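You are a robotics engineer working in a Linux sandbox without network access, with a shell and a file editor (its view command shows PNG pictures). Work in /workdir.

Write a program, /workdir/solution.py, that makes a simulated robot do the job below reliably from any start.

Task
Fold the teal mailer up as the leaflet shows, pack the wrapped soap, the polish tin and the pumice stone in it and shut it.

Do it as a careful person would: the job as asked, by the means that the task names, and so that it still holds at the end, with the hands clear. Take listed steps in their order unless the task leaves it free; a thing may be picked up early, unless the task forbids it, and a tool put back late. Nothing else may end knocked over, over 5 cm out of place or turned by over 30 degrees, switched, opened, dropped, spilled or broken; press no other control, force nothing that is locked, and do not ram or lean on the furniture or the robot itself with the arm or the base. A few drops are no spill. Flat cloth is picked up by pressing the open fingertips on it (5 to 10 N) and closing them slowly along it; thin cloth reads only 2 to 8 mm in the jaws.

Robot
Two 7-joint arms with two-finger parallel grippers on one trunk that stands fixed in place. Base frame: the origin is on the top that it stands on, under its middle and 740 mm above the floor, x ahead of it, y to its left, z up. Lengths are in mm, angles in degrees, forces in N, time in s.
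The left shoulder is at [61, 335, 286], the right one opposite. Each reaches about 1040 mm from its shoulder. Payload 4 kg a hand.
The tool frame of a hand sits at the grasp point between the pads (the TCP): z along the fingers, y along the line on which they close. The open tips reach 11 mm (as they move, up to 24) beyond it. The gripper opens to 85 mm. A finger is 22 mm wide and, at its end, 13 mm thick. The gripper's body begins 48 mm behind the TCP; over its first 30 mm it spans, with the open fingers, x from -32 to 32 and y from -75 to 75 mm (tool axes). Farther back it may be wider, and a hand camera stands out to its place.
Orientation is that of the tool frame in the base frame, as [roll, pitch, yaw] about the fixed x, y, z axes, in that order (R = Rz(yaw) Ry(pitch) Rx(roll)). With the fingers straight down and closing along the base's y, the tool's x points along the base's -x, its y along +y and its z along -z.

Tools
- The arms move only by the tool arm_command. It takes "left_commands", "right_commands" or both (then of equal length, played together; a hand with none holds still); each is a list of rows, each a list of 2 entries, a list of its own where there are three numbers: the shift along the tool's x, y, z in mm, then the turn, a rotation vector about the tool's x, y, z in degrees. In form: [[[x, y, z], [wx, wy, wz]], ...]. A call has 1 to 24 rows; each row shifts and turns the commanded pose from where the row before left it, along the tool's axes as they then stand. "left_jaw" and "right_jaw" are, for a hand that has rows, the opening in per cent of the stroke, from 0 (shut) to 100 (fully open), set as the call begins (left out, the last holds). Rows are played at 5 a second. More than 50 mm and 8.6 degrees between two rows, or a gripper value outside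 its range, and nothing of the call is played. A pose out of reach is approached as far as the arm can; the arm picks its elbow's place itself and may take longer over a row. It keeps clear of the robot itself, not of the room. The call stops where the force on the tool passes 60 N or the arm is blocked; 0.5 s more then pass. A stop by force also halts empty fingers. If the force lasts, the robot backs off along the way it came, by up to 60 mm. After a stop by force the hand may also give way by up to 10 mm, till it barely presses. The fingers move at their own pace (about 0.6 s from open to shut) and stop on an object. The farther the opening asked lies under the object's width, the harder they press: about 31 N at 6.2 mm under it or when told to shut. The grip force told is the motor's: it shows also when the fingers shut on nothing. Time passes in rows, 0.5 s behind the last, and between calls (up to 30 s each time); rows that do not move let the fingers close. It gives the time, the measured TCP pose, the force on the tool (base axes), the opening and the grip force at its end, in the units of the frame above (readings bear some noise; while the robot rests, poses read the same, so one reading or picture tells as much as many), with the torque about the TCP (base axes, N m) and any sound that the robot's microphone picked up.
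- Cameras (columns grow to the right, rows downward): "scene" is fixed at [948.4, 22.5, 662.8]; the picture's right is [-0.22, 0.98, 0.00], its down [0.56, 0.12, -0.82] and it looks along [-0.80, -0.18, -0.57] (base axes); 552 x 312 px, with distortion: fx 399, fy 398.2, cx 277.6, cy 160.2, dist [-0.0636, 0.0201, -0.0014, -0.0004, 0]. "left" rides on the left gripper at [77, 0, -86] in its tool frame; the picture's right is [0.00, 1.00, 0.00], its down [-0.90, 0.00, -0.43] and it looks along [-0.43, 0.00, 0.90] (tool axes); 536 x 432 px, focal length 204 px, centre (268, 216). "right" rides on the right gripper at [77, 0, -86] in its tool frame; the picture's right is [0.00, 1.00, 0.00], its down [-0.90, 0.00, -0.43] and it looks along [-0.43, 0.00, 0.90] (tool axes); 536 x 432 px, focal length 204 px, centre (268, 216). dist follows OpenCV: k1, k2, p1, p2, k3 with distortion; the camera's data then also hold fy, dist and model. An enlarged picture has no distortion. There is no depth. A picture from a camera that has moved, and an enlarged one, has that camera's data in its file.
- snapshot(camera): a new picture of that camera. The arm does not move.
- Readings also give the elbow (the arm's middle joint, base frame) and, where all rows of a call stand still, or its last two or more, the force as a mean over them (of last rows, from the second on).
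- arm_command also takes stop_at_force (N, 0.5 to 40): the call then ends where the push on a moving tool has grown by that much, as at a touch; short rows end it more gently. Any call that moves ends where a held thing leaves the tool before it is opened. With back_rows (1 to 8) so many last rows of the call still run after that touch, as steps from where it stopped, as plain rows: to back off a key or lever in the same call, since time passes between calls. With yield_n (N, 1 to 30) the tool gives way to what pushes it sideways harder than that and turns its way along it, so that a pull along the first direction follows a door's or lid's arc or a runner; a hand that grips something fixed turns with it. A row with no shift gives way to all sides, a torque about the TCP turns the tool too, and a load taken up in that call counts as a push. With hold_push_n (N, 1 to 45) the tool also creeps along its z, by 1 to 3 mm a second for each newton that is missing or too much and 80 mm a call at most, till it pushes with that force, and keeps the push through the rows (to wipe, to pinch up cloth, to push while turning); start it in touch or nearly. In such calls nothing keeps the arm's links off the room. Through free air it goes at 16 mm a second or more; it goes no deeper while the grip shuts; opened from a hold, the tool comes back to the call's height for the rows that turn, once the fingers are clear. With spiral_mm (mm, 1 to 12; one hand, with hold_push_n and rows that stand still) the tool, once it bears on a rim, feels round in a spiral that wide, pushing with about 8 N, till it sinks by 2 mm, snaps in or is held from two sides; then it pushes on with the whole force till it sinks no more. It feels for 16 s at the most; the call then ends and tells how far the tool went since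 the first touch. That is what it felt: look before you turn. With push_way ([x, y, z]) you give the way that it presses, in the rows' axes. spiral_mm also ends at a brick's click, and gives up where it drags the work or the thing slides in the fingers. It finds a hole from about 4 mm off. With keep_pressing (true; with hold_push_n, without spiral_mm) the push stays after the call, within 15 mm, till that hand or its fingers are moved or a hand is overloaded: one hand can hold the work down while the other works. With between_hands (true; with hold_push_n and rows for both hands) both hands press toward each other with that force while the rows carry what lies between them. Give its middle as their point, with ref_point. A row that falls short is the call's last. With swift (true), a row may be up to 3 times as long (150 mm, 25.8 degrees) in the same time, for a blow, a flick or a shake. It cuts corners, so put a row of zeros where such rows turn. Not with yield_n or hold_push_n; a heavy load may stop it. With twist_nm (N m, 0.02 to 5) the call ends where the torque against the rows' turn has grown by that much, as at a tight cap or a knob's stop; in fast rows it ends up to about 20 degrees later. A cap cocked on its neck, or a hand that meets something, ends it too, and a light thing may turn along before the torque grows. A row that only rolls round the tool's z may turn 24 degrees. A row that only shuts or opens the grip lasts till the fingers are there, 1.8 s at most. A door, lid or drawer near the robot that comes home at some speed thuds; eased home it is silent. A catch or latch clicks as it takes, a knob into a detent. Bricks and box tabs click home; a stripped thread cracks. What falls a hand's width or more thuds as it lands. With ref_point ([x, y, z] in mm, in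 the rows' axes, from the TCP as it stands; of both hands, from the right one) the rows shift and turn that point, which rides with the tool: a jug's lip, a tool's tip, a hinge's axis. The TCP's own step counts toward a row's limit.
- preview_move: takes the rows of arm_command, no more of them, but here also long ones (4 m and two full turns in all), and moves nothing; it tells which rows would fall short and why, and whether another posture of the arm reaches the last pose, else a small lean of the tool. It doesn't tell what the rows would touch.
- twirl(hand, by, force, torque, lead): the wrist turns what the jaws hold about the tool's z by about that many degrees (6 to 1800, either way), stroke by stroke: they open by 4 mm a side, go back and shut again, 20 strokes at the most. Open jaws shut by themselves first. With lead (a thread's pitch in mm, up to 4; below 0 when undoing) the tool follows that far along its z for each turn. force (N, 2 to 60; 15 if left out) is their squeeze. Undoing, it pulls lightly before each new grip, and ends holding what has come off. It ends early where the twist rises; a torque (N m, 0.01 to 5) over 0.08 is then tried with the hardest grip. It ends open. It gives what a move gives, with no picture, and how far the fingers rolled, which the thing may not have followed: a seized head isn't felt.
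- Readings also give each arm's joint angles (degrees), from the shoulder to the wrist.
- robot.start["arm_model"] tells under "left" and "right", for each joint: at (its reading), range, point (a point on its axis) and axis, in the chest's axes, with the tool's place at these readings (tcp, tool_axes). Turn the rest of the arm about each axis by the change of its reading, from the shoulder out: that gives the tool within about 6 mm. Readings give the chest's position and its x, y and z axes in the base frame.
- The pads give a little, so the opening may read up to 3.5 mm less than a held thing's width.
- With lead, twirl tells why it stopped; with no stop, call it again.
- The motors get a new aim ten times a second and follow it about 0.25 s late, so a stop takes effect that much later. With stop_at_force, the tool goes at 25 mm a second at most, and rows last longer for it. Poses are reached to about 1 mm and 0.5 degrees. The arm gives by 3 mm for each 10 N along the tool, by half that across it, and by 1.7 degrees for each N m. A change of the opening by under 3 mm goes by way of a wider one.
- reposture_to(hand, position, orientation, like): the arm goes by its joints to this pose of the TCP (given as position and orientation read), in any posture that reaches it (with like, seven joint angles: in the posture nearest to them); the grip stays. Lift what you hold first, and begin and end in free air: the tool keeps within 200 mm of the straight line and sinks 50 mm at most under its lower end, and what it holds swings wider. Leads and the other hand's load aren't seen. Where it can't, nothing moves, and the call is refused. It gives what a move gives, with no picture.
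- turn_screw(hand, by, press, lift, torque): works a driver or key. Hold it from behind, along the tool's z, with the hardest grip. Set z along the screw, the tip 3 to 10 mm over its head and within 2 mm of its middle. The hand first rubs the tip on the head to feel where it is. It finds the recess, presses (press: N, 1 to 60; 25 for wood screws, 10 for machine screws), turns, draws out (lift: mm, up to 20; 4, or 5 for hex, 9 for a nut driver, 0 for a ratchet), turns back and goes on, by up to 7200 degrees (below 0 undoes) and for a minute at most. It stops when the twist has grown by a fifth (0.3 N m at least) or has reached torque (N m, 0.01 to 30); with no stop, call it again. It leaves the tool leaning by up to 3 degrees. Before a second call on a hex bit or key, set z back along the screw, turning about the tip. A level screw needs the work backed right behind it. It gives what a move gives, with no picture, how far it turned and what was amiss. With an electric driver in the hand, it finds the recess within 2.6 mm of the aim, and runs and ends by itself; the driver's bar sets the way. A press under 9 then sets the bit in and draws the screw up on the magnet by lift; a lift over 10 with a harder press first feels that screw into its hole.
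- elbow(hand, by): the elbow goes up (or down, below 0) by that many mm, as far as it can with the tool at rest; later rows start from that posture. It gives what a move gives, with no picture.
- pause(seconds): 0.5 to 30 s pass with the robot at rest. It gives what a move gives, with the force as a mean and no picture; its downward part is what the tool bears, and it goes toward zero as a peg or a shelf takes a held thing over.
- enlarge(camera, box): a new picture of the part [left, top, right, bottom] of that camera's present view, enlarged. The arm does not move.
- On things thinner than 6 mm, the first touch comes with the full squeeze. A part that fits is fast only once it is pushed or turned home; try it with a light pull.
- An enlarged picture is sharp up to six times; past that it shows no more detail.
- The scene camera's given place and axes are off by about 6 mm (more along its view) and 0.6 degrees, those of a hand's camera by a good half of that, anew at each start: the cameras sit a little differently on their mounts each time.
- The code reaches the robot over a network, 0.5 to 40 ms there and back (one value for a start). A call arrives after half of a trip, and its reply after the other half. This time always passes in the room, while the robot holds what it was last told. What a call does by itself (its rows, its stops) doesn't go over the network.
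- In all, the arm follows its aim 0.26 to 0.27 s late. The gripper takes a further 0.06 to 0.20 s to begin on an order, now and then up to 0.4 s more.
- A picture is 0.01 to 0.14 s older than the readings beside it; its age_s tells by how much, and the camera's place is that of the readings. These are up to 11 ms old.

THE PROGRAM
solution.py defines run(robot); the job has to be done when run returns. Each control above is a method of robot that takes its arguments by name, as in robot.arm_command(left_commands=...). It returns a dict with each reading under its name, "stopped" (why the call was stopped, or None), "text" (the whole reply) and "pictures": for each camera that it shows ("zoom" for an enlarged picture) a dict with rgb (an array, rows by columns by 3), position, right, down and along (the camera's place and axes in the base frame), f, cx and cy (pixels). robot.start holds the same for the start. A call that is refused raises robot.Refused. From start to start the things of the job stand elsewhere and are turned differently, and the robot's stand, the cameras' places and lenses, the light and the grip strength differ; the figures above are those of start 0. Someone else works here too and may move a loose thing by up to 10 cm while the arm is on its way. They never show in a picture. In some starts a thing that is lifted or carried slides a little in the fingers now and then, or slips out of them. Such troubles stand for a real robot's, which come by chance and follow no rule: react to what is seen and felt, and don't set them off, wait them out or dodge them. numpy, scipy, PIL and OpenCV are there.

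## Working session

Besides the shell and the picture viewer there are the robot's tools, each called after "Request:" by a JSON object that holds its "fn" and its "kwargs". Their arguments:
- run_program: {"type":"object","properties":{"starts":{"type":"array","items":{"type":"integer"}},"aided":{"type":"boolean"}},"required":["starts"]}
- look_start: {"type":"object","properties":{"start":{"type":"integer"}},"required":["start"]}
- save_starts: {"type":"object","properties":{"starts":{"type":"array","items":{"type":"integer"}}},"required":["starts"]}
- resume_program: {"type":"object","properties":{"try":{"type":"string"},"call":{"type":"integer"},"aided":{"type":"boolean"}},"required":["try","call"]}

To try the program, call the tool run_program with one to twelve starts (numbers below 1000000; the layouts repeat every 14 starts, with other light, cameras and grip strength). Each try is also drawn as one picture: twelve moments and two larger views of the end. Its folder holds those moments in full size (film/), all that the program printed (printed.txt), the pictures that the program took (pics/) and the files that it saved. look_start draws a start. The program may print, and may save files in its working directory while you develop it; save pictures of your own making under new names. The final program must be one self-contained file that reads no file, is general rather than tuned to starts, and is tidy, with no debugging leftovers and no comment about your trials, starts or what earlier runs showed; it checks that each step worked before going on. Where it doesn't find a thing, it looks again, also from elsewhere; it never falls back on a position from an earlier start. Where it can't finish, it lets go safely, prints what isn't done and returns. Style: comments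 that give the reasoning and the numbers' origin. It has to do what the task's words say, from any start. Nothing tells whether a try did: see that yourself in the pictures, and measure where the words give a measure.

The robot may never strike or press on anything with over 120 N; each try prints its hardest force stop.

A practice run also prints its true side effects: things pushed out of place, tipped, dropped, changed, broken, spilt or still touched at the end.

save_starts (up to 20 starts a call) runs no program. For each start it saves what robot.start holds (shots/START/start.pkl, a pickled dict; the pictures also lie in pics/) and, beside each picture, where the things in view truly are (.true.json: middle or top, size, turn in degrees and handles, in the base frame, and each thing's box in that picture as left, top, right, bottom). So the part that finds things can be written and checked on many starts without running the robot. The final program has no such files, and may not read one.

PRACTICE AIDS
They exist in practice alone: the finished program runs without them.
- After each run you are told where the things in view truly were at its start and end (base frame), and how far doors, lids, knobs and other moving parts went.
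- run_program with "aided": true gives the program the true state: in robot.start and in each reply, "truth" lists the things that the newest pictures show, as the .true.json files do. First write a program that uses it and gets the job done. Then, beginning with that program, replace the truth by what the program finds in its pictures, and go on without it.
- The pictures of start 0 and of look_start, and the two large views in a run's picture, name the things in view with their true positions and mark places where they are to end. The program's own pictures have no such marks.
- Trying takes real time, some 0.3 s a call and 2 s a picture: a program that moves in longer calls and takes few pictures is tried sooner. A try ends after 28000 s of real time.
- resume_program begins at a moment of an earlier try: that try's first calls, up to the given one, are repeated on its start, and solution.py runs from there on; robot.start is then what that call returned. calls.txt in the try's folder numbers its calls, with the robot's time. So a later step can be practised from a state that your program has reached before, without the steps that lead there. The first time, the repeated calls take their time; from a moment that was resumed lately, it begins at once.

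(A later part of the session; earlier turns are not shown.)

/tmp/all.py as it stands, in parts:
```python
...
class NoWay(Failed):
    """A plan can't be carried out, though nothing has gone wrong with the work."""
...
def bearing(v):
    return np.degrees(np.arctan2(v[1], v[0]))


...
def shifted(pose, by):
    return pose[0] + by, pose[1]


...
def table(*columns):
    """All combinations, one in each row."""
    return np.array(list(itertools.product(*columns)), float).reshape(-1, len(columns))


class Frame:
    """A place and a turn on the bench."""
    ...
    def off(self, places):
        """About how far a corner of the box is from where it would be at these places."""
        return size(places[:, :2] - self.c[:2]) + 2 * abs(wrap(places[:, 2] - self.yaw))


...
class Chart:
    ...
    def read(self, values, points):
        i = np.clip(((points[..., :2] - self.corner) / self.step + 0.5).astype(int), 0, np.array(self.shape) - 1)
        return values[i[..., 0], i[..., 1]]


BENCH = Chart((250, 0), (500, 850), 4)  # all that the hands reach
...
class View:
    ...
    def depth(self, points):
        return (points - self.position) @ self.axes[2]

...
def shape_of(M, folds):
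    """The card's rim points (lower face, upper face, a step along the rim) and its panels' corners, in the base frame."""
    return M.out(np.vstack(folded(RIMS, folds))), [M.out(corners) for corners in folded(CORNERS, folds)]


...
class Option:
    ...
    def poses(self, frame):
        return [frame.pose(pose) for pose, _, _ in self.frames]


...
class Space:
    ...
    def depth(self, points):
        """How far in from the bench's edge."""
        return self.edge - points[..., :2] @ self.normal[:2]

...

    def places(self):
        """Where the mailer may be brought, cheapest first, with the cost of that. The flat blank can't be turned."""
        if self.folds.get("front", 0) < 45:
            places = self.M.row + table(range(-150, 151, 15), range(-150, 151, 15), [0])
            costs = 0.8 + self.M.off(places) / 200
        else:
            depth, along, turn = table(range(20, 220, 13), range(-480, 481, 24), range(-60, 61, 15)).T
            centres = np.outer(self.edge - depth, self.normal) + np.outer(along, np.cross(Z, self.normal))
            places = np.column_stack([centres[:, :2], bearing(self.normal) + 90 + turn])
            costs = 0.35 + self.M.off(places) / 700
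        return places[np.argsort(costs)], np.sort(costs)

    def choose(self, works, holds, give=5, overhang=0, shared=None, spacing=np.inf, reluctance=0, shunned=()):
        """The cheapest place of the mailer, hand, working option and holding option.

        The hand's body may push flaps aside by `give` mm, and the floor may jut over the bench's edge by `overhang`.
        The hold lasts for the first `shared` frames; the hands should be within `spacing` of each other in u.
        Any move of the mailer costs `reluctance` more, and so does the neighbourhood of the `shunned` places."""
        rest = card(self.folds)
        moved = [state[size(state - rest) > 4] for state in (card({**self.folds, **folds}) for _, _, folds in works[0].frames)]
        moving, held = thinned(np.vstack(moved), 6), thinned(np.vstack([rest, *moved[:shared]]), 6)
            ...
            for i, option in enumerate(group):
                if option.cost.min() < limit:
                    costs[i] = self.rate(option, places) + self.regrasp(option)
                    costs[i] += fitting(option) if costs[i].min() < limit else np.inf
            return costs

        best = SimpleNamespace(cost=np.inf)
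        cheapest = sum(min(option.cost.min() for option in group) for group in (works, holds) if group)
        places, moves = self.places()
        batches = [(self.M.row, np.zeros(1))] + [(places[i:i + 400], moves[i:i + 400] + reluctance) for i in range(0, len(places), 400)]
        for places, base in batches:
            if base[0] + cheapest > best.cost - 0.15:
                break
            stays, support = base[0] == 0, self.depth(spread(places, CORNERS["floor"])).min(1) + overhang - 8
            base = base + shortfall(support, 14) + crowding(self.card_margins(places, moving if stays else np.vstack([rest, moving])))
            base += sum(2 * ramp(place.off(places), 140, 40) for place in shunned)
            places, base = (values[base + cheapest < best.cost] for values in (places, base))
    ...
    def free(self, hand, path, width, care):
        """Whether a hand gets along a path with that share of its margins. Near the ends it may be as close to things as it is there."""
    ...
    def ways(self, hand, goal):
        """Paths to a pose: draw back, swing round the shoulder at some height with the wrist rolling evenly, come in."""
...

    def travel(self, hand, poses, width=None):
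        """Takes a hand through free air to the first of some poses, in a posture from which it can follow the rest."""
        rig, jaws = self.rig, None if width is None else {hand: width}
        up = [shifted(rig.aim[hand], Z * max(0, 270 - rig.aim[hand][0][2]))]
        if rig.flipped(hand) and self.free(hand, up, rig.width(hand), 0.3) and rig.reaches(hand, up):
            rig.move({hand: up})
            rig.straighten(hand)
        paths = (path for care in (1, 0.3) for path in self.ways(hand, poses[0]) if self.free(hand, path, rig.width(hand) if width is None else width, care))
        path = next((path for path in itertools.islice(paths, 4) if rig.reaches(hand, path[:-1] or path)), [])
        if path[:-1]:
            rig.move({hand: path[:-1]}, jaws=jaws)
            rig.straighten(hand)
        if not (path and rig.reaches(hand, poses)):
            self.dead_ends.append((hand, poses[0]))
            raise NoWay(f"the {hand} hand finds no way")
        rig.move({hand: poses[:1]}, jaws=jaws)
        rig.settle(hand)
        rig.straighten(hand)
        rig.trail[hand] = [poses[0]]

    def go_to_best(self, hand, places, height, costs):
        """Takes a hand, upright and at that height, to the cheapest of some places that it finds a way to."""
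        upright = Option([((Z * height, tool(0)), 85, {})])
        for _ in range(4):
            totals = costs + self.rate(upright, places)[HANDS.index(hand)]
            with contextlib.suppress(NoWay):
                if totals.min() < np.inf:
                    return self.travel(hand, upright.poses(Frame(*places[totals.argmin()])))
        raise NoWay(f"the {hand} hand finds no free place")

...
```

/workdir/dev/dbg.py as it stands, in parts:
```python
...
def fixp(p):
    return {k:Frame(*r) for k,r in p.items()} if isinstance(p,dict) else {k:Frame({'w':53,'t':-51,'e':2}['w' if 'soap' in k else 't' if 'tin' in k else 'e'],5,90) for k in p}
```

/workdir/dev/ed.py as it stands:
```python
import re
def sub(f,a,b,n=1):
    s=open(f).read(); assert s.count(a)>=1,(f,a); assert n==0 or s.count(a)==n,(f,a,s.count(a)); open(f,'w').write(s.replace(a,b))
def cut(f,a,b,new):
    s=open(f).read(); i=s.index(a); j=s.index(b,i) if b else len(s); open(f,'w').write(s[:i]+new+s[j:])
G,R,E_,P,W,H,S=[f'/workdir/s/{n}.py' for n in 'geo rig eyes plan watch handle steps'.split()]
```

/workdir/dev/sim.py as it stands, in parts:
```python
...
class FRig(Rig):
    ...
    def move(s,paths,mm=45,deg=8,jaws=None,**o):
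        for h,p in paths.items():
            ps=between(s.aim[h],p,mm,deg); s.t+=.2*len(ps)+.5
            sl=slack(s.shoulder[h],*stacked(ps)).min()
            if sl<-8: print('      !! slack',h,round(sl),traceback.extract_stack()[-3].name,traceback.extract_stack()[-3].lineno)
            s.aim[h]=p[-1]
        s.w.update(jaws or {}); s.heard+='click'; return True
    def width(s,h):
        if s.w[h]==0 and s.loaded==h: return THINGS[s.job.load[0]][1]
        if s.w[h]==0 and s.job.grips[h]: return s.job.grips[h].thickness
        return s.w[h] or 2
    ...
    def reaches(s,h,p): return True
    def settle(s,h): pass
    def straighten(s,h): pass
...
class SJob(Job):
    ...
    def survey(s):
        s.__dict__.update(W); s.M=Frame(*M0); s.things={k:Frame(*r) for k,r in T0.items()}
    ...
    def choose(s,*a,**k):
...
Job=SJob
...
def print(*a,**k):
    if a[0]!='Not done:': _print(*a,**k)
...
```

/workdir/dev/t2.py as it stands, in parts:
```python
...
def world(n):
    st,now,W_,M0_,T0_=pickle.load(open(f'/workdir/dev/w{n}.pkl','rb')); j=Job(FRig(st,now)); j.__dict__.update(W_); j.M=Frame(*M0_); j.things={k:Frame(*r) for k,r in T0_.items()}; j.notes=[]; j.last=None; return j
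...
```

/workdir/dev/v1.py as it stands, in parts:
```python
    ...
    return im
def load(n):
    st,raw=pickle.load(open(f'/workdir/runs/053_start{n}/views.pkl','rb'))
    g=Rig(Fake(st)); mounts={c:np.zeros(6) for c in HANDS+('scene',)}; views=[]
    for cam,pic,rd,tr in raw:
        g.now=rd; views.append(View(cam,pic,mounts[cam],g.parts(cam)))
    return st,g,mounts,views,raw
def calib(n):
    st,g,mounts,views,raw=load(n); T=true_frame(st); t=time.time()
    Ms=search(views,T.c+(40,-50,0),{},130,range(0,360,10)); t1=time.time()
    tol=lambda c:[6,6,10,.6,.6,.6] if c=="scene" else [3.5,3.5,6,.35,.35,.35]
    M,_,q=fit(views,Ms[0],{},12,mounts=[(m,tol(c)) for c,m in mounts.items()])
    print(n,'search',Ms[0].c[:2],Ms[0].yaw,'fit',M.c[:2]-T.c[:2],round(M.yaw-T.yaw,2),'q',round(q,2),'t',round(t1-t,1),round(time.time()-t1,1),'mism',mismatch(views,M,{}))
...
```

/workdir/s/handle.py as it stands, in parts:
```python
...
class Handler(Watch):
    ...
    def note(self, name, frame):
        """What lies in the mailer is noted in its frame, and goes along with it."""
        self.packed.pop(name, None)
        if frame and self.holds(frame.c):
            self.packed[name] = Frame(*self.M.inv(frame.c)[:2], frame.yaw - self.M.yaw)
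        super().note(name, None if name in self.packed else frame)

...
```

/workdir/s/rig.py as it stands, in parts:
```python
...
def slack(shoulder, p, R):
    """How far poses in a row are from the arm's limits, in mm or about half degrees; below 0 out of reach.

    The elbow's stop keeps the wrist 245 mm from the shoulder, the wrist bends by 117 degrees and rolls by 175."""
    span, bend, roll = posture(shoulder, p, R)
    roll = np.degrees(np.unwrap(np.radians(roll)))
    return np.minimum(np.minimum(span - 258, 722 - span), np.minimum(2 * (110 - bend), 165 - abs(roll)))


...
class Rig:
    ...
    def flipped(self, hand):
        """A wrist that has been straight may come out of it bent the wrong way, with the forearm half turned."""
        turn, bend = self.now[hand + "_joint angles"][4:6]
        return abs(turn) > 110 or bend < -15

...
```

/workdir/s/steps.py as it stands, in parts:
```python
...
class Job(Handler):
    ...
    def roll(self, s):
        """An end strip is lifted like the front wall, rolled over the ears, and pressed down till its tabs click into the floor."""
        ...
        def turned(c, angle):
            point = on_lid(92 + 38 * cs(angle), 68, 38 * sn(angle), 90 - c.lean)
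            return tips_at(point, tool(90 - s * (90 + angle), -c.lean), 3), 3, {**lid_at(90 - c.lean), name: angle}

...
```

View /workdir/runs/075_start16/film.png

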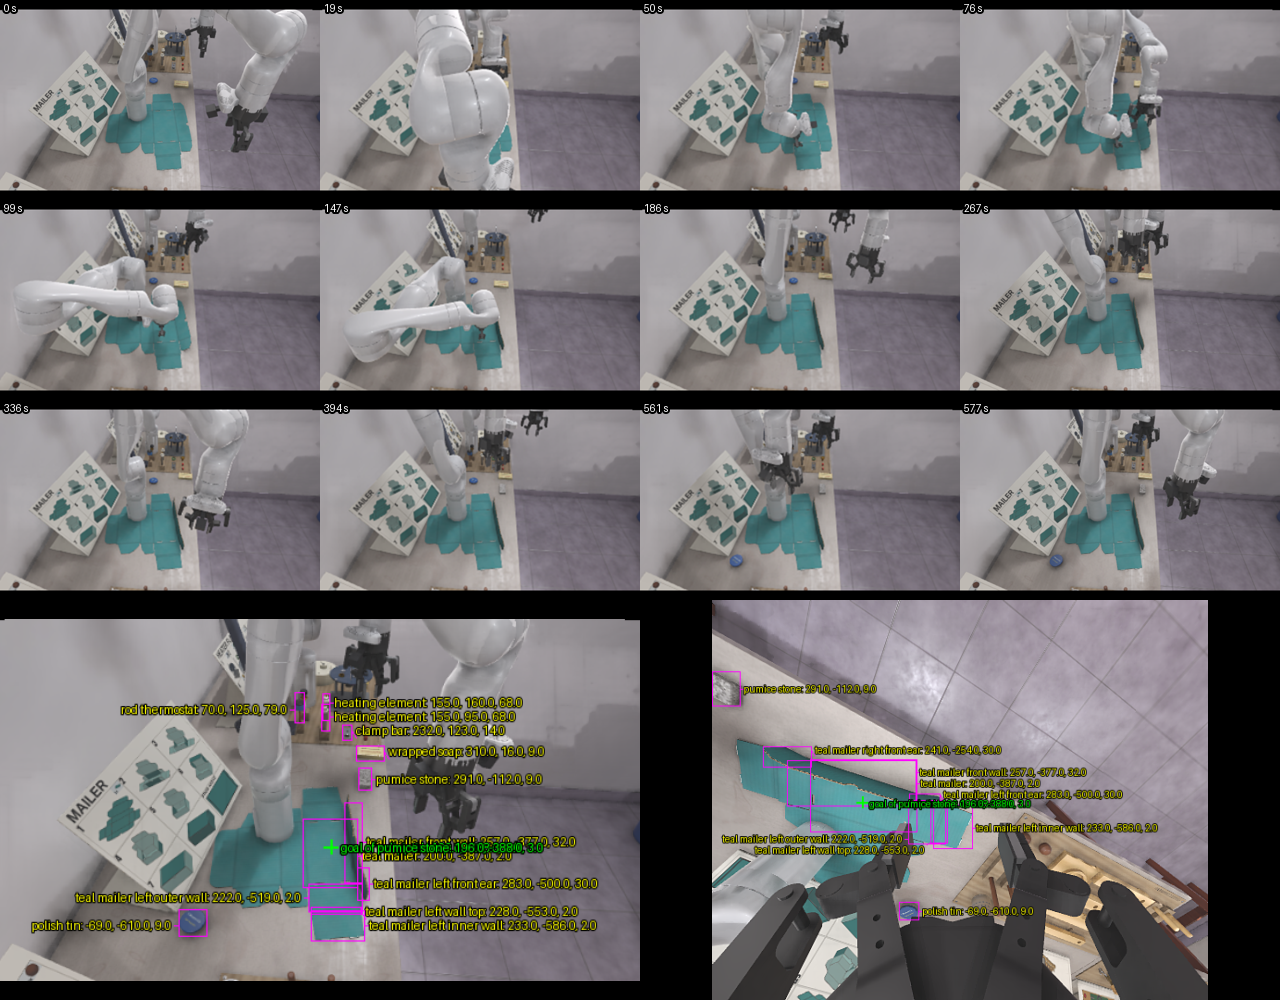

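```bash
cd /workdir && cat dev/t4.py; cat dev/t2.py; cat dev/sim.py; grep -E "^===|FAILED|see " runs/075_start16/log.txt | cut -c1-190 | tail -22
```

```text
src=open('/tmp/t2.py').read().split("if __name__")[0]; exec(src)
ims=[]
for n in (0,6,7,2,13,5):
    j=world(n); B=j.beside; im=np.full(BENCH.shape+(3,),90,np.uint8); im[j.depth(BENCH.xy)>0]=150; im[j.bare]=215
    for i,(k,c) in enumerate(zip(OBSTACLES,[(0,0,0),(0,0,0),(60,60,60),(255,200,200),(40,120,200),None,(0,220,255),(255,0,0),(120,60,160)])):
        if c: im[B[...,i]<0]=c
    for c in shape_of(j.M,{})[1]: cv2.polylines(im,[((c[:len(c)//2,:2]-BENCH.corner)[:,::-1]/4).astype(np.int32)],True,(120,120,0))
    cv2.putText(im,str(n),(5,20),0,.7,(255,255,255),2); ims.append(im)
cv2.imwrite('/tmp/m.png',np.vstack([np.hstack(ims[:3]),np.hstack(ims[3:])]))
exec(open('/workdir/dev/st.py').read())
def world(n):
    st,now,W_,M0_,T0_=pickle.load(open(f'/workdir/dev/w{n}.pkl','rb')); j=Job(FRig(st,now)); j.__dict__.update(W_); j.M=Frame(*M0_); j.things={k:Frame(*r) for k,r in T0_.items()}; j.notes=[]; j.last=None; return j
if __name__=='__main__':
  for n in range(14):
    j=world(n); out=[]
    for name in THINGS:
        p=j.best_picks(name); c=np.array([p[k][0] for k in LEANS]); 
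        out.append(f"{name[-4:]}{j.things[name].row[0].round().astype(int).tolist()} {c[:3].min(0).round(1)}{c.min(0).round(1)}")
    print(n,*out)
import sys,time,traceback
src=''.join(open(f'/workdir/s/{f}.py').read() for f in ('geo','rig','eyes','plan','watch','handle','steps'))
open('/tmp/all.py','w').write(src); exec(compile(src,'/tmp/all.py','exec'))
exec(open('/workdir/dev/dbg.py').read())
VERB='-v' in sys.argv; STOP=int(([a[2:] for a in sys.argv if a[:2]=='-s']+[99])[0])
def short(c): return c and ' '.join(f'{k[:3]}={v}' for k,v in vars(c).items() if k not in('force','thickness'))
class FRig(Rig):
    def __init__(s,st,now):
        super().__init__(SimpleNamespace(start=st)); s.now=now; s.aim={h:Rig.pose(s,h) for h in HANDS}; s.w=dict.fromkeys(HANDS,85); s.t=0
    def pose(s,h): return s.aim[h] if hasattr(s,'aim') else Rig.pose(s,h)
    def parts(s,c): return []
    def call(s,name,**k): s.t+=k.get('seconds',0)
    def move(s,paths,mm=45,deg=8,jaws=None,**o):
        for h,p in paths.items():
            ps=between(s.aim[h],p,mm,deg); s.t+=.2*len(ps)+.5
            sl=slack(s.shoulder[h],*stacked(ps)).min()
            if sl<-8: print('      !! slack',h,round(sl),traceback.extract_stack()[-3].name,traceback.extract_stack()[-3].lineno)
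            s.aim[h]=p[-1]
        s.w.update(jaws or {}); s.heard+='click'; return True
    def width(s,h):
        if s.w[h]==0 and s.loaded==h: return THINGS[s.job.load[0]][1]
        if s.w[h]==0 and s.job.grips[h]: return s.job.grips[h].thickness
        return s.w[h] or 2
    def bear(s,h,f): return -14*Z if f==20 and not s.job.grips[h] else 0*Z
    def reaches(s,h,p): return True
    def settle(s,h): pass
    def straighten(s,h): pass
def diag(s,works,holds,give=5,overhang=0,shared=None,**k):
    rest=card(s.folds); print('folds',s.folds)
    moved = [state[size(state - rest) > 4] for state in (card({**s.folds, **folds}) for _, _, folds in works[0].frames)]
    moving, held = thinned(np.vstack(moved), 6), thinned(np.vstack([rest, *moved[:shared]]), 6)
    places,_=s.places(); places=places[:1500]
    for o in works[:24]:
        print('W',short(o.choice),'gaps',np.array([gap(pose, hull(width)[FINGERS:], card({**s.folds, **folds})) for pose, width, folds in o.frames]).round(),'rate',s.rate(o,places).min(1).round(2),s.rate(o,s.M.row)[:,0].round(2))
    ok=[o for o in holds if gap(o.frames[-1][0], hull(o.frames[-1][1])[FINGERS:], held)>1.5]
    print('holds fitting',len(ok),'of',len(holds))
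    res=[]
    for w in works[::max(1,len(works)//20)]:
        for h in ok[::max(1,len(ok)//40)]:
            res.append((min(hand_gap(pose,width,*h.frames[-1][:2]) for pose,width,_ in w.frames[:shared]),short(w.choice),short(h.choice)))
    for r in sorted(res)[::-1][:8]: print(r)
    print('card',crowding(s.card_margins(places,np.vstack([rest,moving]))).min(), dict(zip(OBSTACLES,s.card_margins(s.M.row,moving)[0].round())))
class SJob(Job):
    def __init__(s,rig):
        super().__init__(rig); rig.job=s
    def survey(s):
        s.__dict__.update(W); s.M=Frame(*M0); s.things={k:Frame(*r) for k,r in T0.items()}
    def look(s,*h,states=({},)):
        s.folds.update(states[0]); s.views=[None]
        if ('back ear',1) in states[0]: s.folds['back']=72
    def snap(s,c): pass
    def spot(s,name,views,centre,*a):
        if s.holds(centre): s.note(name,Frame(*centre[:2],s.where(name).yaw))
        return True
    def zoom(s,*a): pass
    def slid(s,*a): return 0*Z
    views=[None]
    def bite(s,*a): return 0*Z
    def choose(s,*a,**k):
        t=time.time()
        try: p=super().choose(*a,**k); s.last=p
        except Failed:
            if '-d' in sys.argv: diag(s,*a,**k); sys.exit()
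            raise
        if '-D' in sys.argv and p.cost>2: diag(s,*a,**k)
        if VERB: print(f'      plan {p.cost:.2f} at {p.place.row[0]} {"stay" if p.place is s.M else ""} {p.hand} [{short(p.work.choice)}] hold [{p.hold and short(p.hold.choice)}] {time.time()-t:.1f}s')
        return p
    def bring(s,leg):
        s.notes.append(f'carry{leg.hand[0].upper()}({leg.cost:.1f})->{leg.places[-1].round().astype(int).tolist()}'); super().bring(leg)
    def set_aside(s,name,used):
        r=super().set_aside(name,used); s.notes.append(f'{name[-5:]}->{r and s.things[name].c[:2].round().astype(int).tolist()}'); return r
    def reassess(s): pass
    def travel(s,hand,poses,width=None):
        try: return super().travel(hand,poses,width)
        except Failed:
            s.notes.append('NOWAY'+hand[0]+':'+traceback.extract_stack()[-3].name)
            if '-t' in sys.argv and traceback.extract_stack()[-2].name!='go_to_best':
                rig=s.rig; partner=other(hand); w=rig.width(hand) if width is None else width
                print('NO WAY',hand,'from',rig.aim[hand][0].round(),round(bearing(rig.aim[hand][1][:,0])),'to',poses[0][0].round(),round(bearing(poses[0][1][:,0])),poses[0][1][:,2].round(2),'partner',rig.aim[partner][0].round(),rig.aim[partner][1][:,2].round(2),s.grips[partner] and short(s.grips[partner]),s.M.row[0])
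                for path in list(s.ways(hand,poses[0]))[::9][:4]:
                    ps=[rig.aim[hand]]+between(rig.aim[hand],path,30,10); p,R=stacked(ps); cb=s.M.out(card(s.folds))
                    f=lambda m:'%d(%d,%d)@%.1f'%(m.min(),m[0],m[-1],m.argmin()/len(m))
                    am=s.arm_margins(hand,p,R); mg=s.margins(skin_at(round(w))@R.transpose(0,2,1)+p[:,None])
                    print('   slack',f(am[:,0]),'mast',f(am[:,1]),list(OBSTACLES)[mg.min(0).argmin()],f(mg[:,mg.min(0).argmin()]),'arm',f(arm_gap(s.arm(hand,p,R),s.arm(partner,*rig.aim[partner]))),'card',f(np.array([gap(q,hull(w),cb) for q in ps])),'hand',f(np.array([hand_gap(q,w,rig.aim[partner],rig.width(partner)) for q in ps])))
            raise
    def complete(s,stage):
        s.g=getattr(s,'g',0)+1
        return s.g<=STOP and super().complete(stage)
    def attempt(s,step):
        s.notes=[]; s.last=None; t=time.time(); super().attempt(step)
        if s.last and (VERB or s.notes or s.last.cost>1.3): print(f'  {step.name[-22:]:22} {s.last.cost:.2f} {s.last.hand[0]} {time.time()-t:.0f}s',*s.notes)
Job=SJob
_print=print
def print(*a,**k):
    if a[0]!='Not done:': _print(*a,**k)
for n in [int(a) for a in sys.argv[1:] if a[0]!='-']:
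    st,now,W,M0,T0=pickle.load(open(f'/workdir/dev/w{n}.pkl','rb'))
    g=FRig(st,now); Rig_=Rig; Rig=lambda r:g; t=time.time(); print('== layout',n,M0.round())
    try: run(None)
    except Exception: traceback.print_exc()
    Rig=Rig_; print('  cpu',round(time.time()-t),'robot',round(g.t),flush=True)
=== 1 find the mailer and the goods call 0 t 0 cpu 1
   see wrapped soap [282. -70.  -2.] true [284.0, -67.0, 9.0] 178.0
   see polish tin [109. -55.   0.] true [112.0, -52.0, 9.0] -25.0
   see pumice stone [  35. -150.  100.] true [38.0, -148.0, 9.0] -81.0
=== 2 lift the front wall call 52 t 38 cpu 6
=== 3 fold the front wall call 87 t 89 cpu 9
=== 4 raise the back wall call 117 t 132 cpu 12
   see wrapped soap [285. -67.  -2.] true [284.0, -67.0, 9.0] 178.0
   see wrapped soap [309.  14.  -2.] true [310.0, 16.0, 9.0] 177.0
FAILED the mailer does not come to rest at a good place
=== 5 raise the back wall call 228 t 267 cpu 154
   see pumice stone [  37. -149.  100.] true [38.0, -148.0, 9.0] -81.0
   see pumice stone [  37. -147.  100.] true [38.0, -148.0, 9.0] -81.0
FAILED the pumice stone can't be set aside
=== 6 raise the back wall call 359 t 355 cpu 170
   see pumice stone [  38. -152.  102.] true [39.0, -151.0, 9.0] -79.0
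   see pumice stone [  38. -151.  102.] true [39.0, -151.0, 9.0] -79.0
   see polish tin [111. -52.   0.] true [112.0, -52.0, 9.0] -25.0
   see polish tin [111. -52.   0.] true [112.0, -52.0, 9.0] -25.0
FAILED the mailer does not come to rest at a good place
=== 7 raise the back wall call 454 t 500 cpu 296
FAILED the mailer does not come to rest at a good place
```

```bash
cd /workdir && python3 - <<'EOF'
exec(open('dev/ed.py').read())
sub(R,'''    roll = np.degrees(np.unwrap(np.radians(roll)))
''','''    roll[abs(np.diff(roll, prepend=roll[..., :1])) > 180] = 180  # the short way from the last pose leads through the stop
''')
s=open('dev/sim.py').read()
s=s.replace('''for n in [int(a) for a in sys.argv[1:] if a[0]!='-']:
    st,now,W,M0,T0=pickle.load(open(f'/workdir/dev/w{n}.pkl','rb'))
    g=FRig(st,now);''','''def load(n):
    if ':' not in n: return (*pickle.load(open(f'/workdir/dev/w{n}.pkl','rb')),None)
    d,k=n.split(':'); d='/workdir/runs/'+d; st=pickle.load(open(d+'/start.pkl','rb')); _,W,M0,T0,aim,_,_=pickle.load(open(d+'/state%02d.pkl'%int(k),'rb'))
    b,W['bare'],W['near']=pickle.load(open(d+'/world.pkl','rb')); W['beside']=np.float32(b); W['packed']=fixp(W['packed']); W.pop('g',0); W.pop('share',0)
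    return st,st,W,M0,T0,aim
def make(n):
    global W,M0,T0
    st,now,W,M0,T0,aim=load(n); g=FRig(st,now); g.aim=aim or g.aim; j=Job(g); j.survey(); j.notes=[]; j.last=None; return j
for n in [a for a in sys.argv[1:] if a[0]!='-']:
    st,now,W,M0,T0,aim=load(n)
    g=FRig(st,now); g.aim=aim or g.aim;''')
s=s.replace("s.things={k:Frame(*r) for k,r in T0.items()}","[s.note(k,None if r is None else Frame(*r)) for k,r in T0.items() if k not in s.packed]; s.things.update({k:None for k in s.packed})")
open('dev/sim.py','w').write(s)
open('dev/map.py','w').write('''import sys
args=sys.argv[1:]; sys.argv=sys.argv[:1]
exec(open('/workdir/dev/sim.py').read())
def draw(j,frames=(),k=1.6):
    B=j.beside; im=np.full(BENCH.shape+(3,),90,np.uint8); im[j.depth(BENCH.xy)>0]=150; im[j.bare]=215
    for i,c in enumerate([(0,0,0),(0,0,0),(60,60,60),(255,200,200),(40,120,200),None,(0,220,255),(255,0,0),(120,60,160)]):
        if c: im[B[...,i]<0]=c
    im=cv2.resize(im,None,fx=k*2,fy=k*2,interpolation=cv2.INTER_NEAREST)
    for M,col in zip([j.M,*frames],[(120,120,0),(0,0,255),(0,160,0),(255,0,255)]):
        for c in shape_of(M,{'front':90})[1]: cv2.polylines(im,[cv2.convexHull(((c[:,:2]-BENCH.corner)[:,::-1]/4*k*2).astype(np.int32))],True,col)
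    return im
if __name__=='__main__' and args:
    j=make(args[0]); cv2.imwrite('/tmp/m.png',draw(j,[Frame(*eval(a)) for a in args[1:]])); print(BENCH.corner,BENCH.shape)
''')
EOF
python3 dev/map.py 075_start16:4 308.6,-189.3,75.5 340,-450,110
```

```text
Traceback (most recent call last):
  File "/workdir/dev/map.py", line 13, in <module>
    j=make(args[0]); cv2.imwrite('/tmp/m.png',draw(j,[Frame(*eval(a)) for a in args[1:]])); print(BENCH.corner,BENCH.shape)
                                                                                            ~~~~~^^^^^^^^^^^^^^^^^^^^^^^^^^
  File "<string>", line 95, in print
ValueError: The truth value of an array with more than one element is ambiguous. Use a.any() or a.all()
```

View /tmp/m.png

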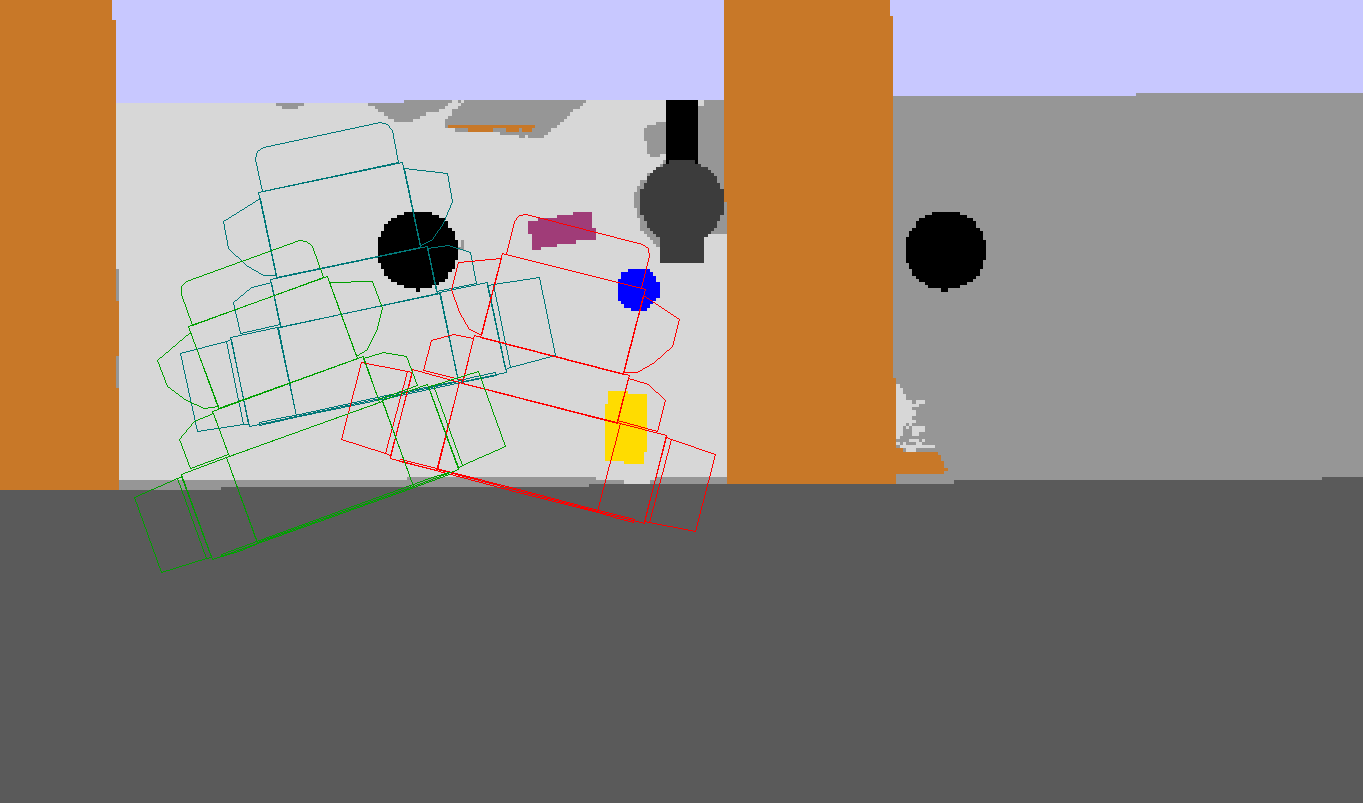

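```bash
cd /workdir && grep -E " bring " -A2 runs/075_start14/log.txt | cut -c1-130 | head -12; grep -B3 -A8 "FAILED" runs/075_start14/log.txt | cut -c1-150; grep -hE "^===|plan |FAILED" runs/075_start13/log.txt | cut -c1-100 | awk '/^===/{printf "\n%s", substr($0,5,28)} /plan/{printf " %s%s",$2,($0~/stay/?"":"*")} /FAILED/{printf " %s",$0}'; python3 -c "
import pickle;s=pickle.load(open('runs/075_start16/start.pkl','rb'))
for h in ('left','right'): print(s['arm_model'][h]['range'])"
```

```text
58 66s bring L[-9,-89,3] F[0,8,23] w0.1 OFF[-6, 3, 12] dM=[-6, -63],-0.1    
59 67s let_go L[-1,-29,34] F[0,1,0] w0.1 dM=[-3, -2],0.4    
   look#61 [ 182.3 -217.8   48.1] dM=[0, 3],-0.1 share 0.90 0.1s
--
249 286s bring L[84,50,2] F[-10,-5,28] w0.1 OFF[-12, -10, 15] dM=[63, 38],3.0    
250 288s let_go L[31,20,29] F[1,0,-1] w0.1 dM=[4, 2],3.3    
   look#252 [ 198.  -137.8   51.4] dM=[0, 1],-0.4 share 0.89 fw=31/30 0.2s
--
299 370s bring L[-90,-86,26] F[0,0,0] w2.5 dM=[-24, -78],-51.2    
   look#301 [ 248.7 -203.9    1.8] dM=[-4, -1],-0.8 share 0.85 fw=90/90 rfe=-22/-1 lfe=-21/-1 0.1s
   plan 1.93 at [ 191.  -184.4  -14. ]  right [u=70 v=-56.5 cam=0 for=0 sid=15] hold [u=-50 v=88 cam=90 for=-16 sid=0] 4.9s
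--
107 125s pick L[290,16,5] F[0,0,0] w49.9 dM=[-1, 1],-0.7    
108 126s pick L[290,16,44] F[0,0,-1] w49.9 dM=[-1, 1],-0.7    
111 128s travel L[315,106,97] F[0,0,0] w0.1 dM=[-1, 1],-0.7   STOP stopped in row 4 (left hand): the held thing left the tool; the commanded pose is n
FAILED stopped in row 4 (left hand): the held thing left the tool; the commanded pose is now the measured one
112 131s withdraw L[315,106,157] F[0,0,-1] w0.1 dM=[-1, 1],-0.7    
113 132s withdraw R[80,-261,249] F[0,0,1] w48.6 dM=[-1, 1],-0.7    
116 137s travel L[405,85,292] F[0,0,0] w0.1 dM=[-1, 1],-0.7    
120 140s travel L[311,41,235] F[0,0,0] w0.1 dM=[-1, 1],-0.7    
121 elbow left [26, 19, -24, 95, 8, 68, -8] 
125 143s travel L[223,95,291] F[0,1,0] w0.1 dM=[-1, 1],-0.7    
130 148s travel L[574,175,245] F[0,0,0] w0.1 dM=[-1, 1],-0.7    
131 elbow left [19, 11, 23, 102, -5, 68, 66] 

1 find the mailer and the go
2 lift the front wall call 4 2.90* 1.70
3 fold the front wall call 1 1.15 1.18
4 raise the back wall call 1 7.46* 6.36* 5.26* 4.16* 3.20
5 fold the back wall call 26 1.78* 1.53
6 fold the first front ear c 1.23* 1.72* 0.58
7 fold the first back ear ca 2.57* 1.35 1.98
8 roll the first side wall c 1.56* 0.98 1.65* 1.02
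9 fold the second front ear  0.52
10 fold the second back ear  1.56
11 roll the second side wall 0.58
12 pack the wrapped soap cal 0.92* 0.35
13 push the wrapped soap asi 0.00
14 pack the polish tin call  1.91
15 push the polish tin aside 0.00
16 pack the pumice stone cal 0.12
17 fold the first wing call  1.02
18 fold the second wing call 1.81* 1.54* 0.98
19 fold the tuck flap call 7 0.64
20 shut the lid call 754 t 9 0.91* 0.45[[-175.0, 175.0], [-126.0, 126.0], [-175.0, 175.0], [2.0, 145.0], [-175.0, 175.0], [-117.0, 117.0], [-175.0, 175.0]]
[[-175.0, 175.0], [-126.0, 126.0], [-175.0, 175.0], [2.0, 145.0], [-175.0, 175.0], [-117.0, 117.0], [-175.0, 175.0]]
```

```bash
cd /workdir && python3 - <<'EOF'
exec(open('dev/ed.py').read())
cut(P,'    def places(self):','    def choose(self','''    def places(self, shuffle=0):
        """Where the mailer may be brought, cheapest first, with the cost of that. The flat blank can't be turned.

        Each `shuffle` shifts the grid by another part of a step, so that a narrow gap is found at last."""
        part = shuffle * np.array([0.62, 0.41, 0.27]) % 1
        if self.folds.get("front", 0) < 45:
            places = self.M.row + table(range(-150, 151, 15), range(-150, 151, 15), [0]) + part * (15, 15, 0)
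            costs = 0.8 + self.M.off(places) / 200
        else:
            depth, along, turn = (table(range(20, 220, 13), range(-480, 481, 24), range(-90, 91, 15)) - part * (13, 24, 15)).T
            centres = np.outer(self.edge - depth, self.normal) + np.outer(along, np.cross(Z, self.normal))
            places = np.column_stack([centres[:, :2], bearing(self.normal) + 90 + turn])
            costs = 0.35 + self.M.off(places) / 700
        return places[np.argsort(costs)], np.sort(costs)

''')
sub(P,'places, moves = self.places()','places, moves = self.places(len(shunned) + len(self.tried))')
cut(P,'    def travel(self','    def go_to_best(','''    def draw_near(self, hand, goal, width, halts=2):
        """Follows a free path to a pose, all but its last stretch. False if there is none."""
        rig, half = self.rig, []
        paths = (path for care in (1, 0.3) for path in self.ways(hand, goal) if self.free(hand, path, width or rig.width(hand), care))
        for path in itertools.islice(paths, 4):
            if rig.reaches(hand, path[:-1] or path):
                if path[:-1]:
                    rig.move({hand: path[:-1]}, jaws=width and {hand: width})
                    rig.straighten(hand)
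                return True
            half = max(half, path[:len(path) // 2], key=len)
        if not (halts and half and rig.reaches(hand, half)):
            return False
        rig.move({hand: half})  # a long swing may twist the arm against a stop, unless it is straightened on the way
        rig.straighten(hand)
        return self.draw_near(hand, goal, width, halts - 1)

    def travel(self, hand, poses, width=None):
        """Takes a hand through free air to the first of some poses, in a posture from which it can follow the rest."""
        rig = self.rig
        up = [shifted(rig.aim[hand], Z * max(0, 270 - rig.aim[hand][0][2]))]
        if rig.flipped(hand) and self.free(hand, up, rig.width(hand), 0.3) and rig.reaches(hand, up):
            rig.move({hand: up})
            rig.straighten(hand)
        jaws = {} if width is None else {hand: width}
        if not (self.draw_near(hand, poses[0], jaws) and rig.reaches(hand, poses)):
            self.dead_ends.append((hand, poses[0]))
            raise NoWay(f"the {hand} hand finds no way")
        rig.move({hand: poses[:1]}, jaws=jaws)
        rig.settle(hand)
        rig.straighten(hand)
        rig.trail[hand] = [poses[0]]

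''')
sub(P,'def draw_near(self, hand, goal, width, halts=2)','def draw_near(self, hand, goal, jaws, halts=2)')
sub(P,'self.free(hand, path, width or rig.width(hand), care)','self.free(hand, path, jaws.get(hand, rig.width(hand)), care)')
sub(P,'jaws=width and {hand: width})','jaws=jaws)')
sub(P,'return self.draw_near(hand, goal, width, halts - 1)','return self.draw_near(hand, goal, jaws, halts - 1)')
s=open('dev/sim.py').read()
s=s.replace("if a[0]!='Not done:': _print","if not(isinstance(a[0],str) and a[0]=='Not done:'): _print")
open('dev/sim.py','w').write(s)
EOF
./simall "075_start16:4" "2 13" -v | cut -c1-170
```

```text
== layout 075_start16:4 [ 193. -390.  102.]
  fold the back wall     2.21 l 15s carryR(0.7)->[296, -261, 0] carryR(0.1)->[252, -248, 11]
  ll the first side wall 1.09 l 14s  soap->[10, -610] carryR(0.5)->[322, -237, 90] carryR(-0.2)->[283, -190, 90] carryR(0.0)->[284, -310, 90]
Could not pack the polish tin: there is no room for it
Could not pack the polish tin: there is no room for it
Could not pack the polish tin: there is no room for it
Could not pack the polish tin: there is no room for it
  cpu 71 robot 418
== layout 2 [ 203. -387.   98.]
  lift the front wall    2.00 l 3s
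  fold the back wall     0.86 l 20s stone->[190, -50] carryR(0.6)->[276, -290, 0] carryR(-0.2)->[258, -204, -5]
      !! slack left -21 roll 1826
  cpu 90 robot 685
== layout 13 [ 270. -368.   89.]
  pack the polish tin    2.02 r 1s
Could not pack the pumice stone: the left hand finds no way
  pack the pumice stone  0.25 l 4s stone->[110, -130] NOWAYl:lay_in NOWAYl:lay_in
Could not pack the pumice stone: the left hand finds no way
  pack the pumice stone  0.56 l 2s NOWAYl:lay_in NOWAYl:lay_in
  cpu 76 robot 687
```

```bash
cd /workdir && cut -c1-190 /tmp/oA | head -80; grep -A30 "layout 13" /tmp/oB | cut -c1-190 | grep -v "^      plan"; grep -B1 -A12 "pack the polish" /tmp/oB | tail -22 | cut -c1-170
```

```text
== layout 075_start16:4 [ 193. -390.  102.]
      plan 2.62 at [ 285.1 -477.5    0.5]  right [u=35 v=-56.5 cam=0 for=0 sid=15] hold [u=-50 v=88 cam=-135 for=-16 sid=0] 5.9s
      plan 2.50 at [ 285.1 -477.5    0.5]  right [u=35 v=-56.5 cam=0 for=0 sid=15] hold [u=-50 v=88 cam=-135 for=-16 sid=0] 4.2s
      plan 1.54 at [ 285.1 -477.5    0.5] stay right [u=35 v=-56.5 cam=0 for=0 sid=15] hold [u=-50 v=88 cam=-135 for=-16 sid=0] 2.0s
  raise the back wall    1.54 r 15s carryR(0.8)->[246, -430, 60] carryR(0.2)->[285, -478, 0]
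      plan 2.18 at [ 258.1 -357.8  180.5]  right [s=-1 cam=180 sid=15] hold [u=-35 v=-56.5 cam=0 for=0 sid=0] 2.4s
      plan 3.49 at [ 252.2 -247.6   11.5]  left [s=1 cam=180 sid=30] hold [u=-35 v=-56.5 cam=0 for=0 sid=15] 2.0s
      plan 3.33 at [ 252.2 -247.6   11.5]  left [s=1 cam=180 sid=30] hold [u=-35 v=-56.5 cam=0 for=0 sid=15] 2.6s
      plan 2.21 at [ 252.2 -247.6   11.4] stay left [s=1 cam=180 sid=30] hold [u=-35 v=-56.5 cam=0 for=0 sid=15] 2.1s
  fold the back wall     2.21 l 15s carryR(0.7)->[296, -261, 0] carryR(0.1)->[252, -248, 11]
      plan 1.54 at [ 284.1 -357.5   90.5]  left [las=15 tur=90 sid=0 ahe=0 for=0] hold [u=-70 v=-56.5 cam=180 for=0 sid=0] 2.7s
      plan 1.40 at [ 284.1 -357.5   90.5]  left [las=15 tur=90 sid=0 ahe=0 for=0] hold [u=-70 v=-56.5 cam=180 for=0 sid=0] 1.0s
      plan 0.32 at [ 284.1 -357.5   90.5] stay left [las=15 tur=-90 sid=0 ahe=0 for=0] hold [u=-70 v=-56.5 cam=180 for=0 sid=0] 0.3s
  ld the first front ear 0.32 l 8s carryR(0.5)->[323, -333, 60] carryR(0.0)->[284, -358, 90]
      plan 1.43 at [ 284.1 -357.5   90.5] stay left [las=15 tur=0 sid=30 ahe=30 for=10] hold [u=-70 v=-56.5 cam=180 for=0 sid=0] 2.5s
  old the first back ear 1.43 l 3s
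      plan 2.80 at [ 282.6 -189.5   90.5]  left [tur=0 sid=0 for=10] hold [u=-70 v=-56.5 cam=180 for=0 sid=0] 1.6s
      plan 1.95 at [ 282.6 -189.5   90.5]  left [tur=0 sid=0 for=10] hold [u=-70 v=-56.5 cam=0 for=0 sid=0] 1.6s
      plan 1.65 at [ 282.6 -189.5   90.5]  left [tur=0 sid=0 for=10] hold [u=-70 v=-56.5 cam=0 for=0 sid=0] 1.2s
      plan 0.95 at [ 282.6 -189.5   90.5] stay left [tur=0 sid=0 for=10] hold [u=-70 v=-56.5 cam=0 for=0 sid=0] 0.2s
      plan 1.84 at [ 283.7 -309.5   90.5]  left [for=0 sid=15] hold [u=-70 v=-56.5 cam=180 for=0 sid=-15] 1.6s
      plan 1.09 at [ 283.7 -309.5   90.5] stay left [for=0 sid=15] hold [u=-70 v=-56.5 cam=180 for=0 sid=-15] 0.7s
  ll the first side wall 1.09 l 14s  soap->[10, -610] carryR(0.5)->[322, -237, 90] carryR(-0.2)->[283, -190, 90] carryR(0.0)->[284, -310, 90]
      plan 0.81 at [ 283.7 -309.5   90.5] stay right [las=15 tur=90 sid=0 ahe=0 for=0] hold [u=100.3 v=-20 cam=-90 for=0 sid=0] 0.6s
  d the second front ear 0.81 r 1s
      plan 1.47 at [ 283.7 -309.5   90.5] stay right [las=15 tur=0 sid=30 ahe=30 for=10] hold [u=100.3 v=-20 cam=-90 for=0 sid=0] 3.7s
  ld the second back ear 1.47 r 5s
      plan 0.68 at [ 283.7 -309.5   90.5] stay right [for=0 sid=15] hold [u=100.3 v=-20 cam=-90 for=0 sid=0] 0.3s
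  l the second side wall 0.68 r 0s
      plan 0.85 at [ 269.4 -165.7   90.5]  right [lea=(0, 0) tur=-90] hold [None] 0.2s
      plan 0.29 at [ 269.4 -165.7   90.5] stay right [lea=(0, 0) tur=-90] hold [None] 0.0s
  pack the wrapped soap  0.29 r 1s carryL(0.0)->[269, -166, 90]
      plan 0.00 at [ 269.4 -165.7   90.5] stay left [cam=-90 for=0] hold [None] 0.1s
  the wrapped soap aside 0.00 l 0s
Could not pack the polish tin: there is no room for it
Could not pack the polish tin: there is no room for it
Could not pack the polish tin: there is no room for it
Could not pack the polish tin: there is no room for it
  cpu 71 robot 418
== layout 13 [ 270. -368.   89.]
  lift the front wall    1.68 r 6s carryR(0.5)->[285, -398, 89]
  fold the front wall    1.14 r 2s
  raise the back wall    1.32 r 8s carryR(0.2)->[278, -458, 0]
  fold the back wall     1.16 l 4s carryR(-0.1)->[267, -194, 0]
  ld the first front ear 0.32 l 7s carryL(0.5)->[331, -267, 60] carryR(0.0)->[292, -315, 90]
  old the first back ear 1.43 l 3s
  ll the first side wall 1.16 l 15s carryR(0.2)->[317, -435, 120] carryR(-0.2)->[252, -458, 120] carryR(0.4)->[304, -435, 90] carryR(0.0)->[292, -315, 90]
  d the second front ear 0.62 r 1s
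  ld the second back ear 1.43 r 5s
  l the second side wall 0.68 r 1s
      plan 0.80 at [ 276.6 -170.4   89.5] stay left [lea=8 fir=36] hold [u=-35 v=-56.5 cam=180 for=0 sid=-15] 0.7s
  fold the first wing    0.80 l 3s carryR(0.2)->[277, -170, 90]
      plan 1.42 at [ 237.8 -146.1   -0.5]  left [lea=15 fir=22] hold [u=35 v=-56.5 cam=0 for=0 sid=15] 2.7s
      plan 0.50 at [ 237.8 -146.1   -0.5] stay left [lea=15 fir=22] hold [u=35 v=-56.5 cam=0 for=0 sid=15] 0.2s
  fold the second wing   0.50 l 3s carryR(0.2)->[238, -146, 0]
      plan 1.37 at [ 250.6 -170.2   74.5]  right [u=-30 cam=0 sid=0] hold [u=70 v=-56.5 cam=0 for=0 sid=15] 3.1s
      plan 0.77 at [ 250.6 -170.2   74.5] stay right [u=-30 cam=0 sid=0] hold [u=70 v=-56.5 cam=0 for=0 sid=15] 0.6s
--
      plan 2.02 at [ 292.  -314.6   89.5] stay right [lea=(15, 0) tur=-90] hold [None] 0.3s
  pack the polish tin    2.02 r 1s
      plan 0.22 at [ 292.  -314.6   89.5] stay left [cam=-90 for=0] hold [None] 0.1s
  h the polish tin aside 0.22 l 0s
      plan 0.25 at [ 292.  -314.6   89.5] stay left [lea=(0, 0) tur=-90] hold [None] 0.0s
Could not pack the pumice stone: the left hand finds no way
  pack the pumice stone  0.25 l 4s stone->[110, -130] NOWAYl:lay_in NOWAYl:lay_in
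      plan 0.56 at [ 292.  -314.6   89.5] stay left [lea=(0, 0) tur=90] hold [None] 0.1s
Could not pack the pumice stone: the left hand finds no way
  pack the pumice stone  0.56 l 2s NOWAYl:lay_in NOWAYl:lay_in
      plan 1.00 at [ 292.  -314.6   89.5] stay right [lea=(15, 0) tur=-90] hold [None] 0.3s
  pack the pumice stone  1.00 r 1s
      plan 1.57 at [ 280.3 -170.5   89.5]  left [lea=8 fir=36] hold [u=-35 v=-56.5 cam=180 for=0 sid=-15] 2.7s
      plan 0.76 at [ 280.3 -170.5   89.5] stay left [lea=8 fir=36] hold [u=-35 v=-56.5 cam=180 for=0 sid=-15] 0.7s
```

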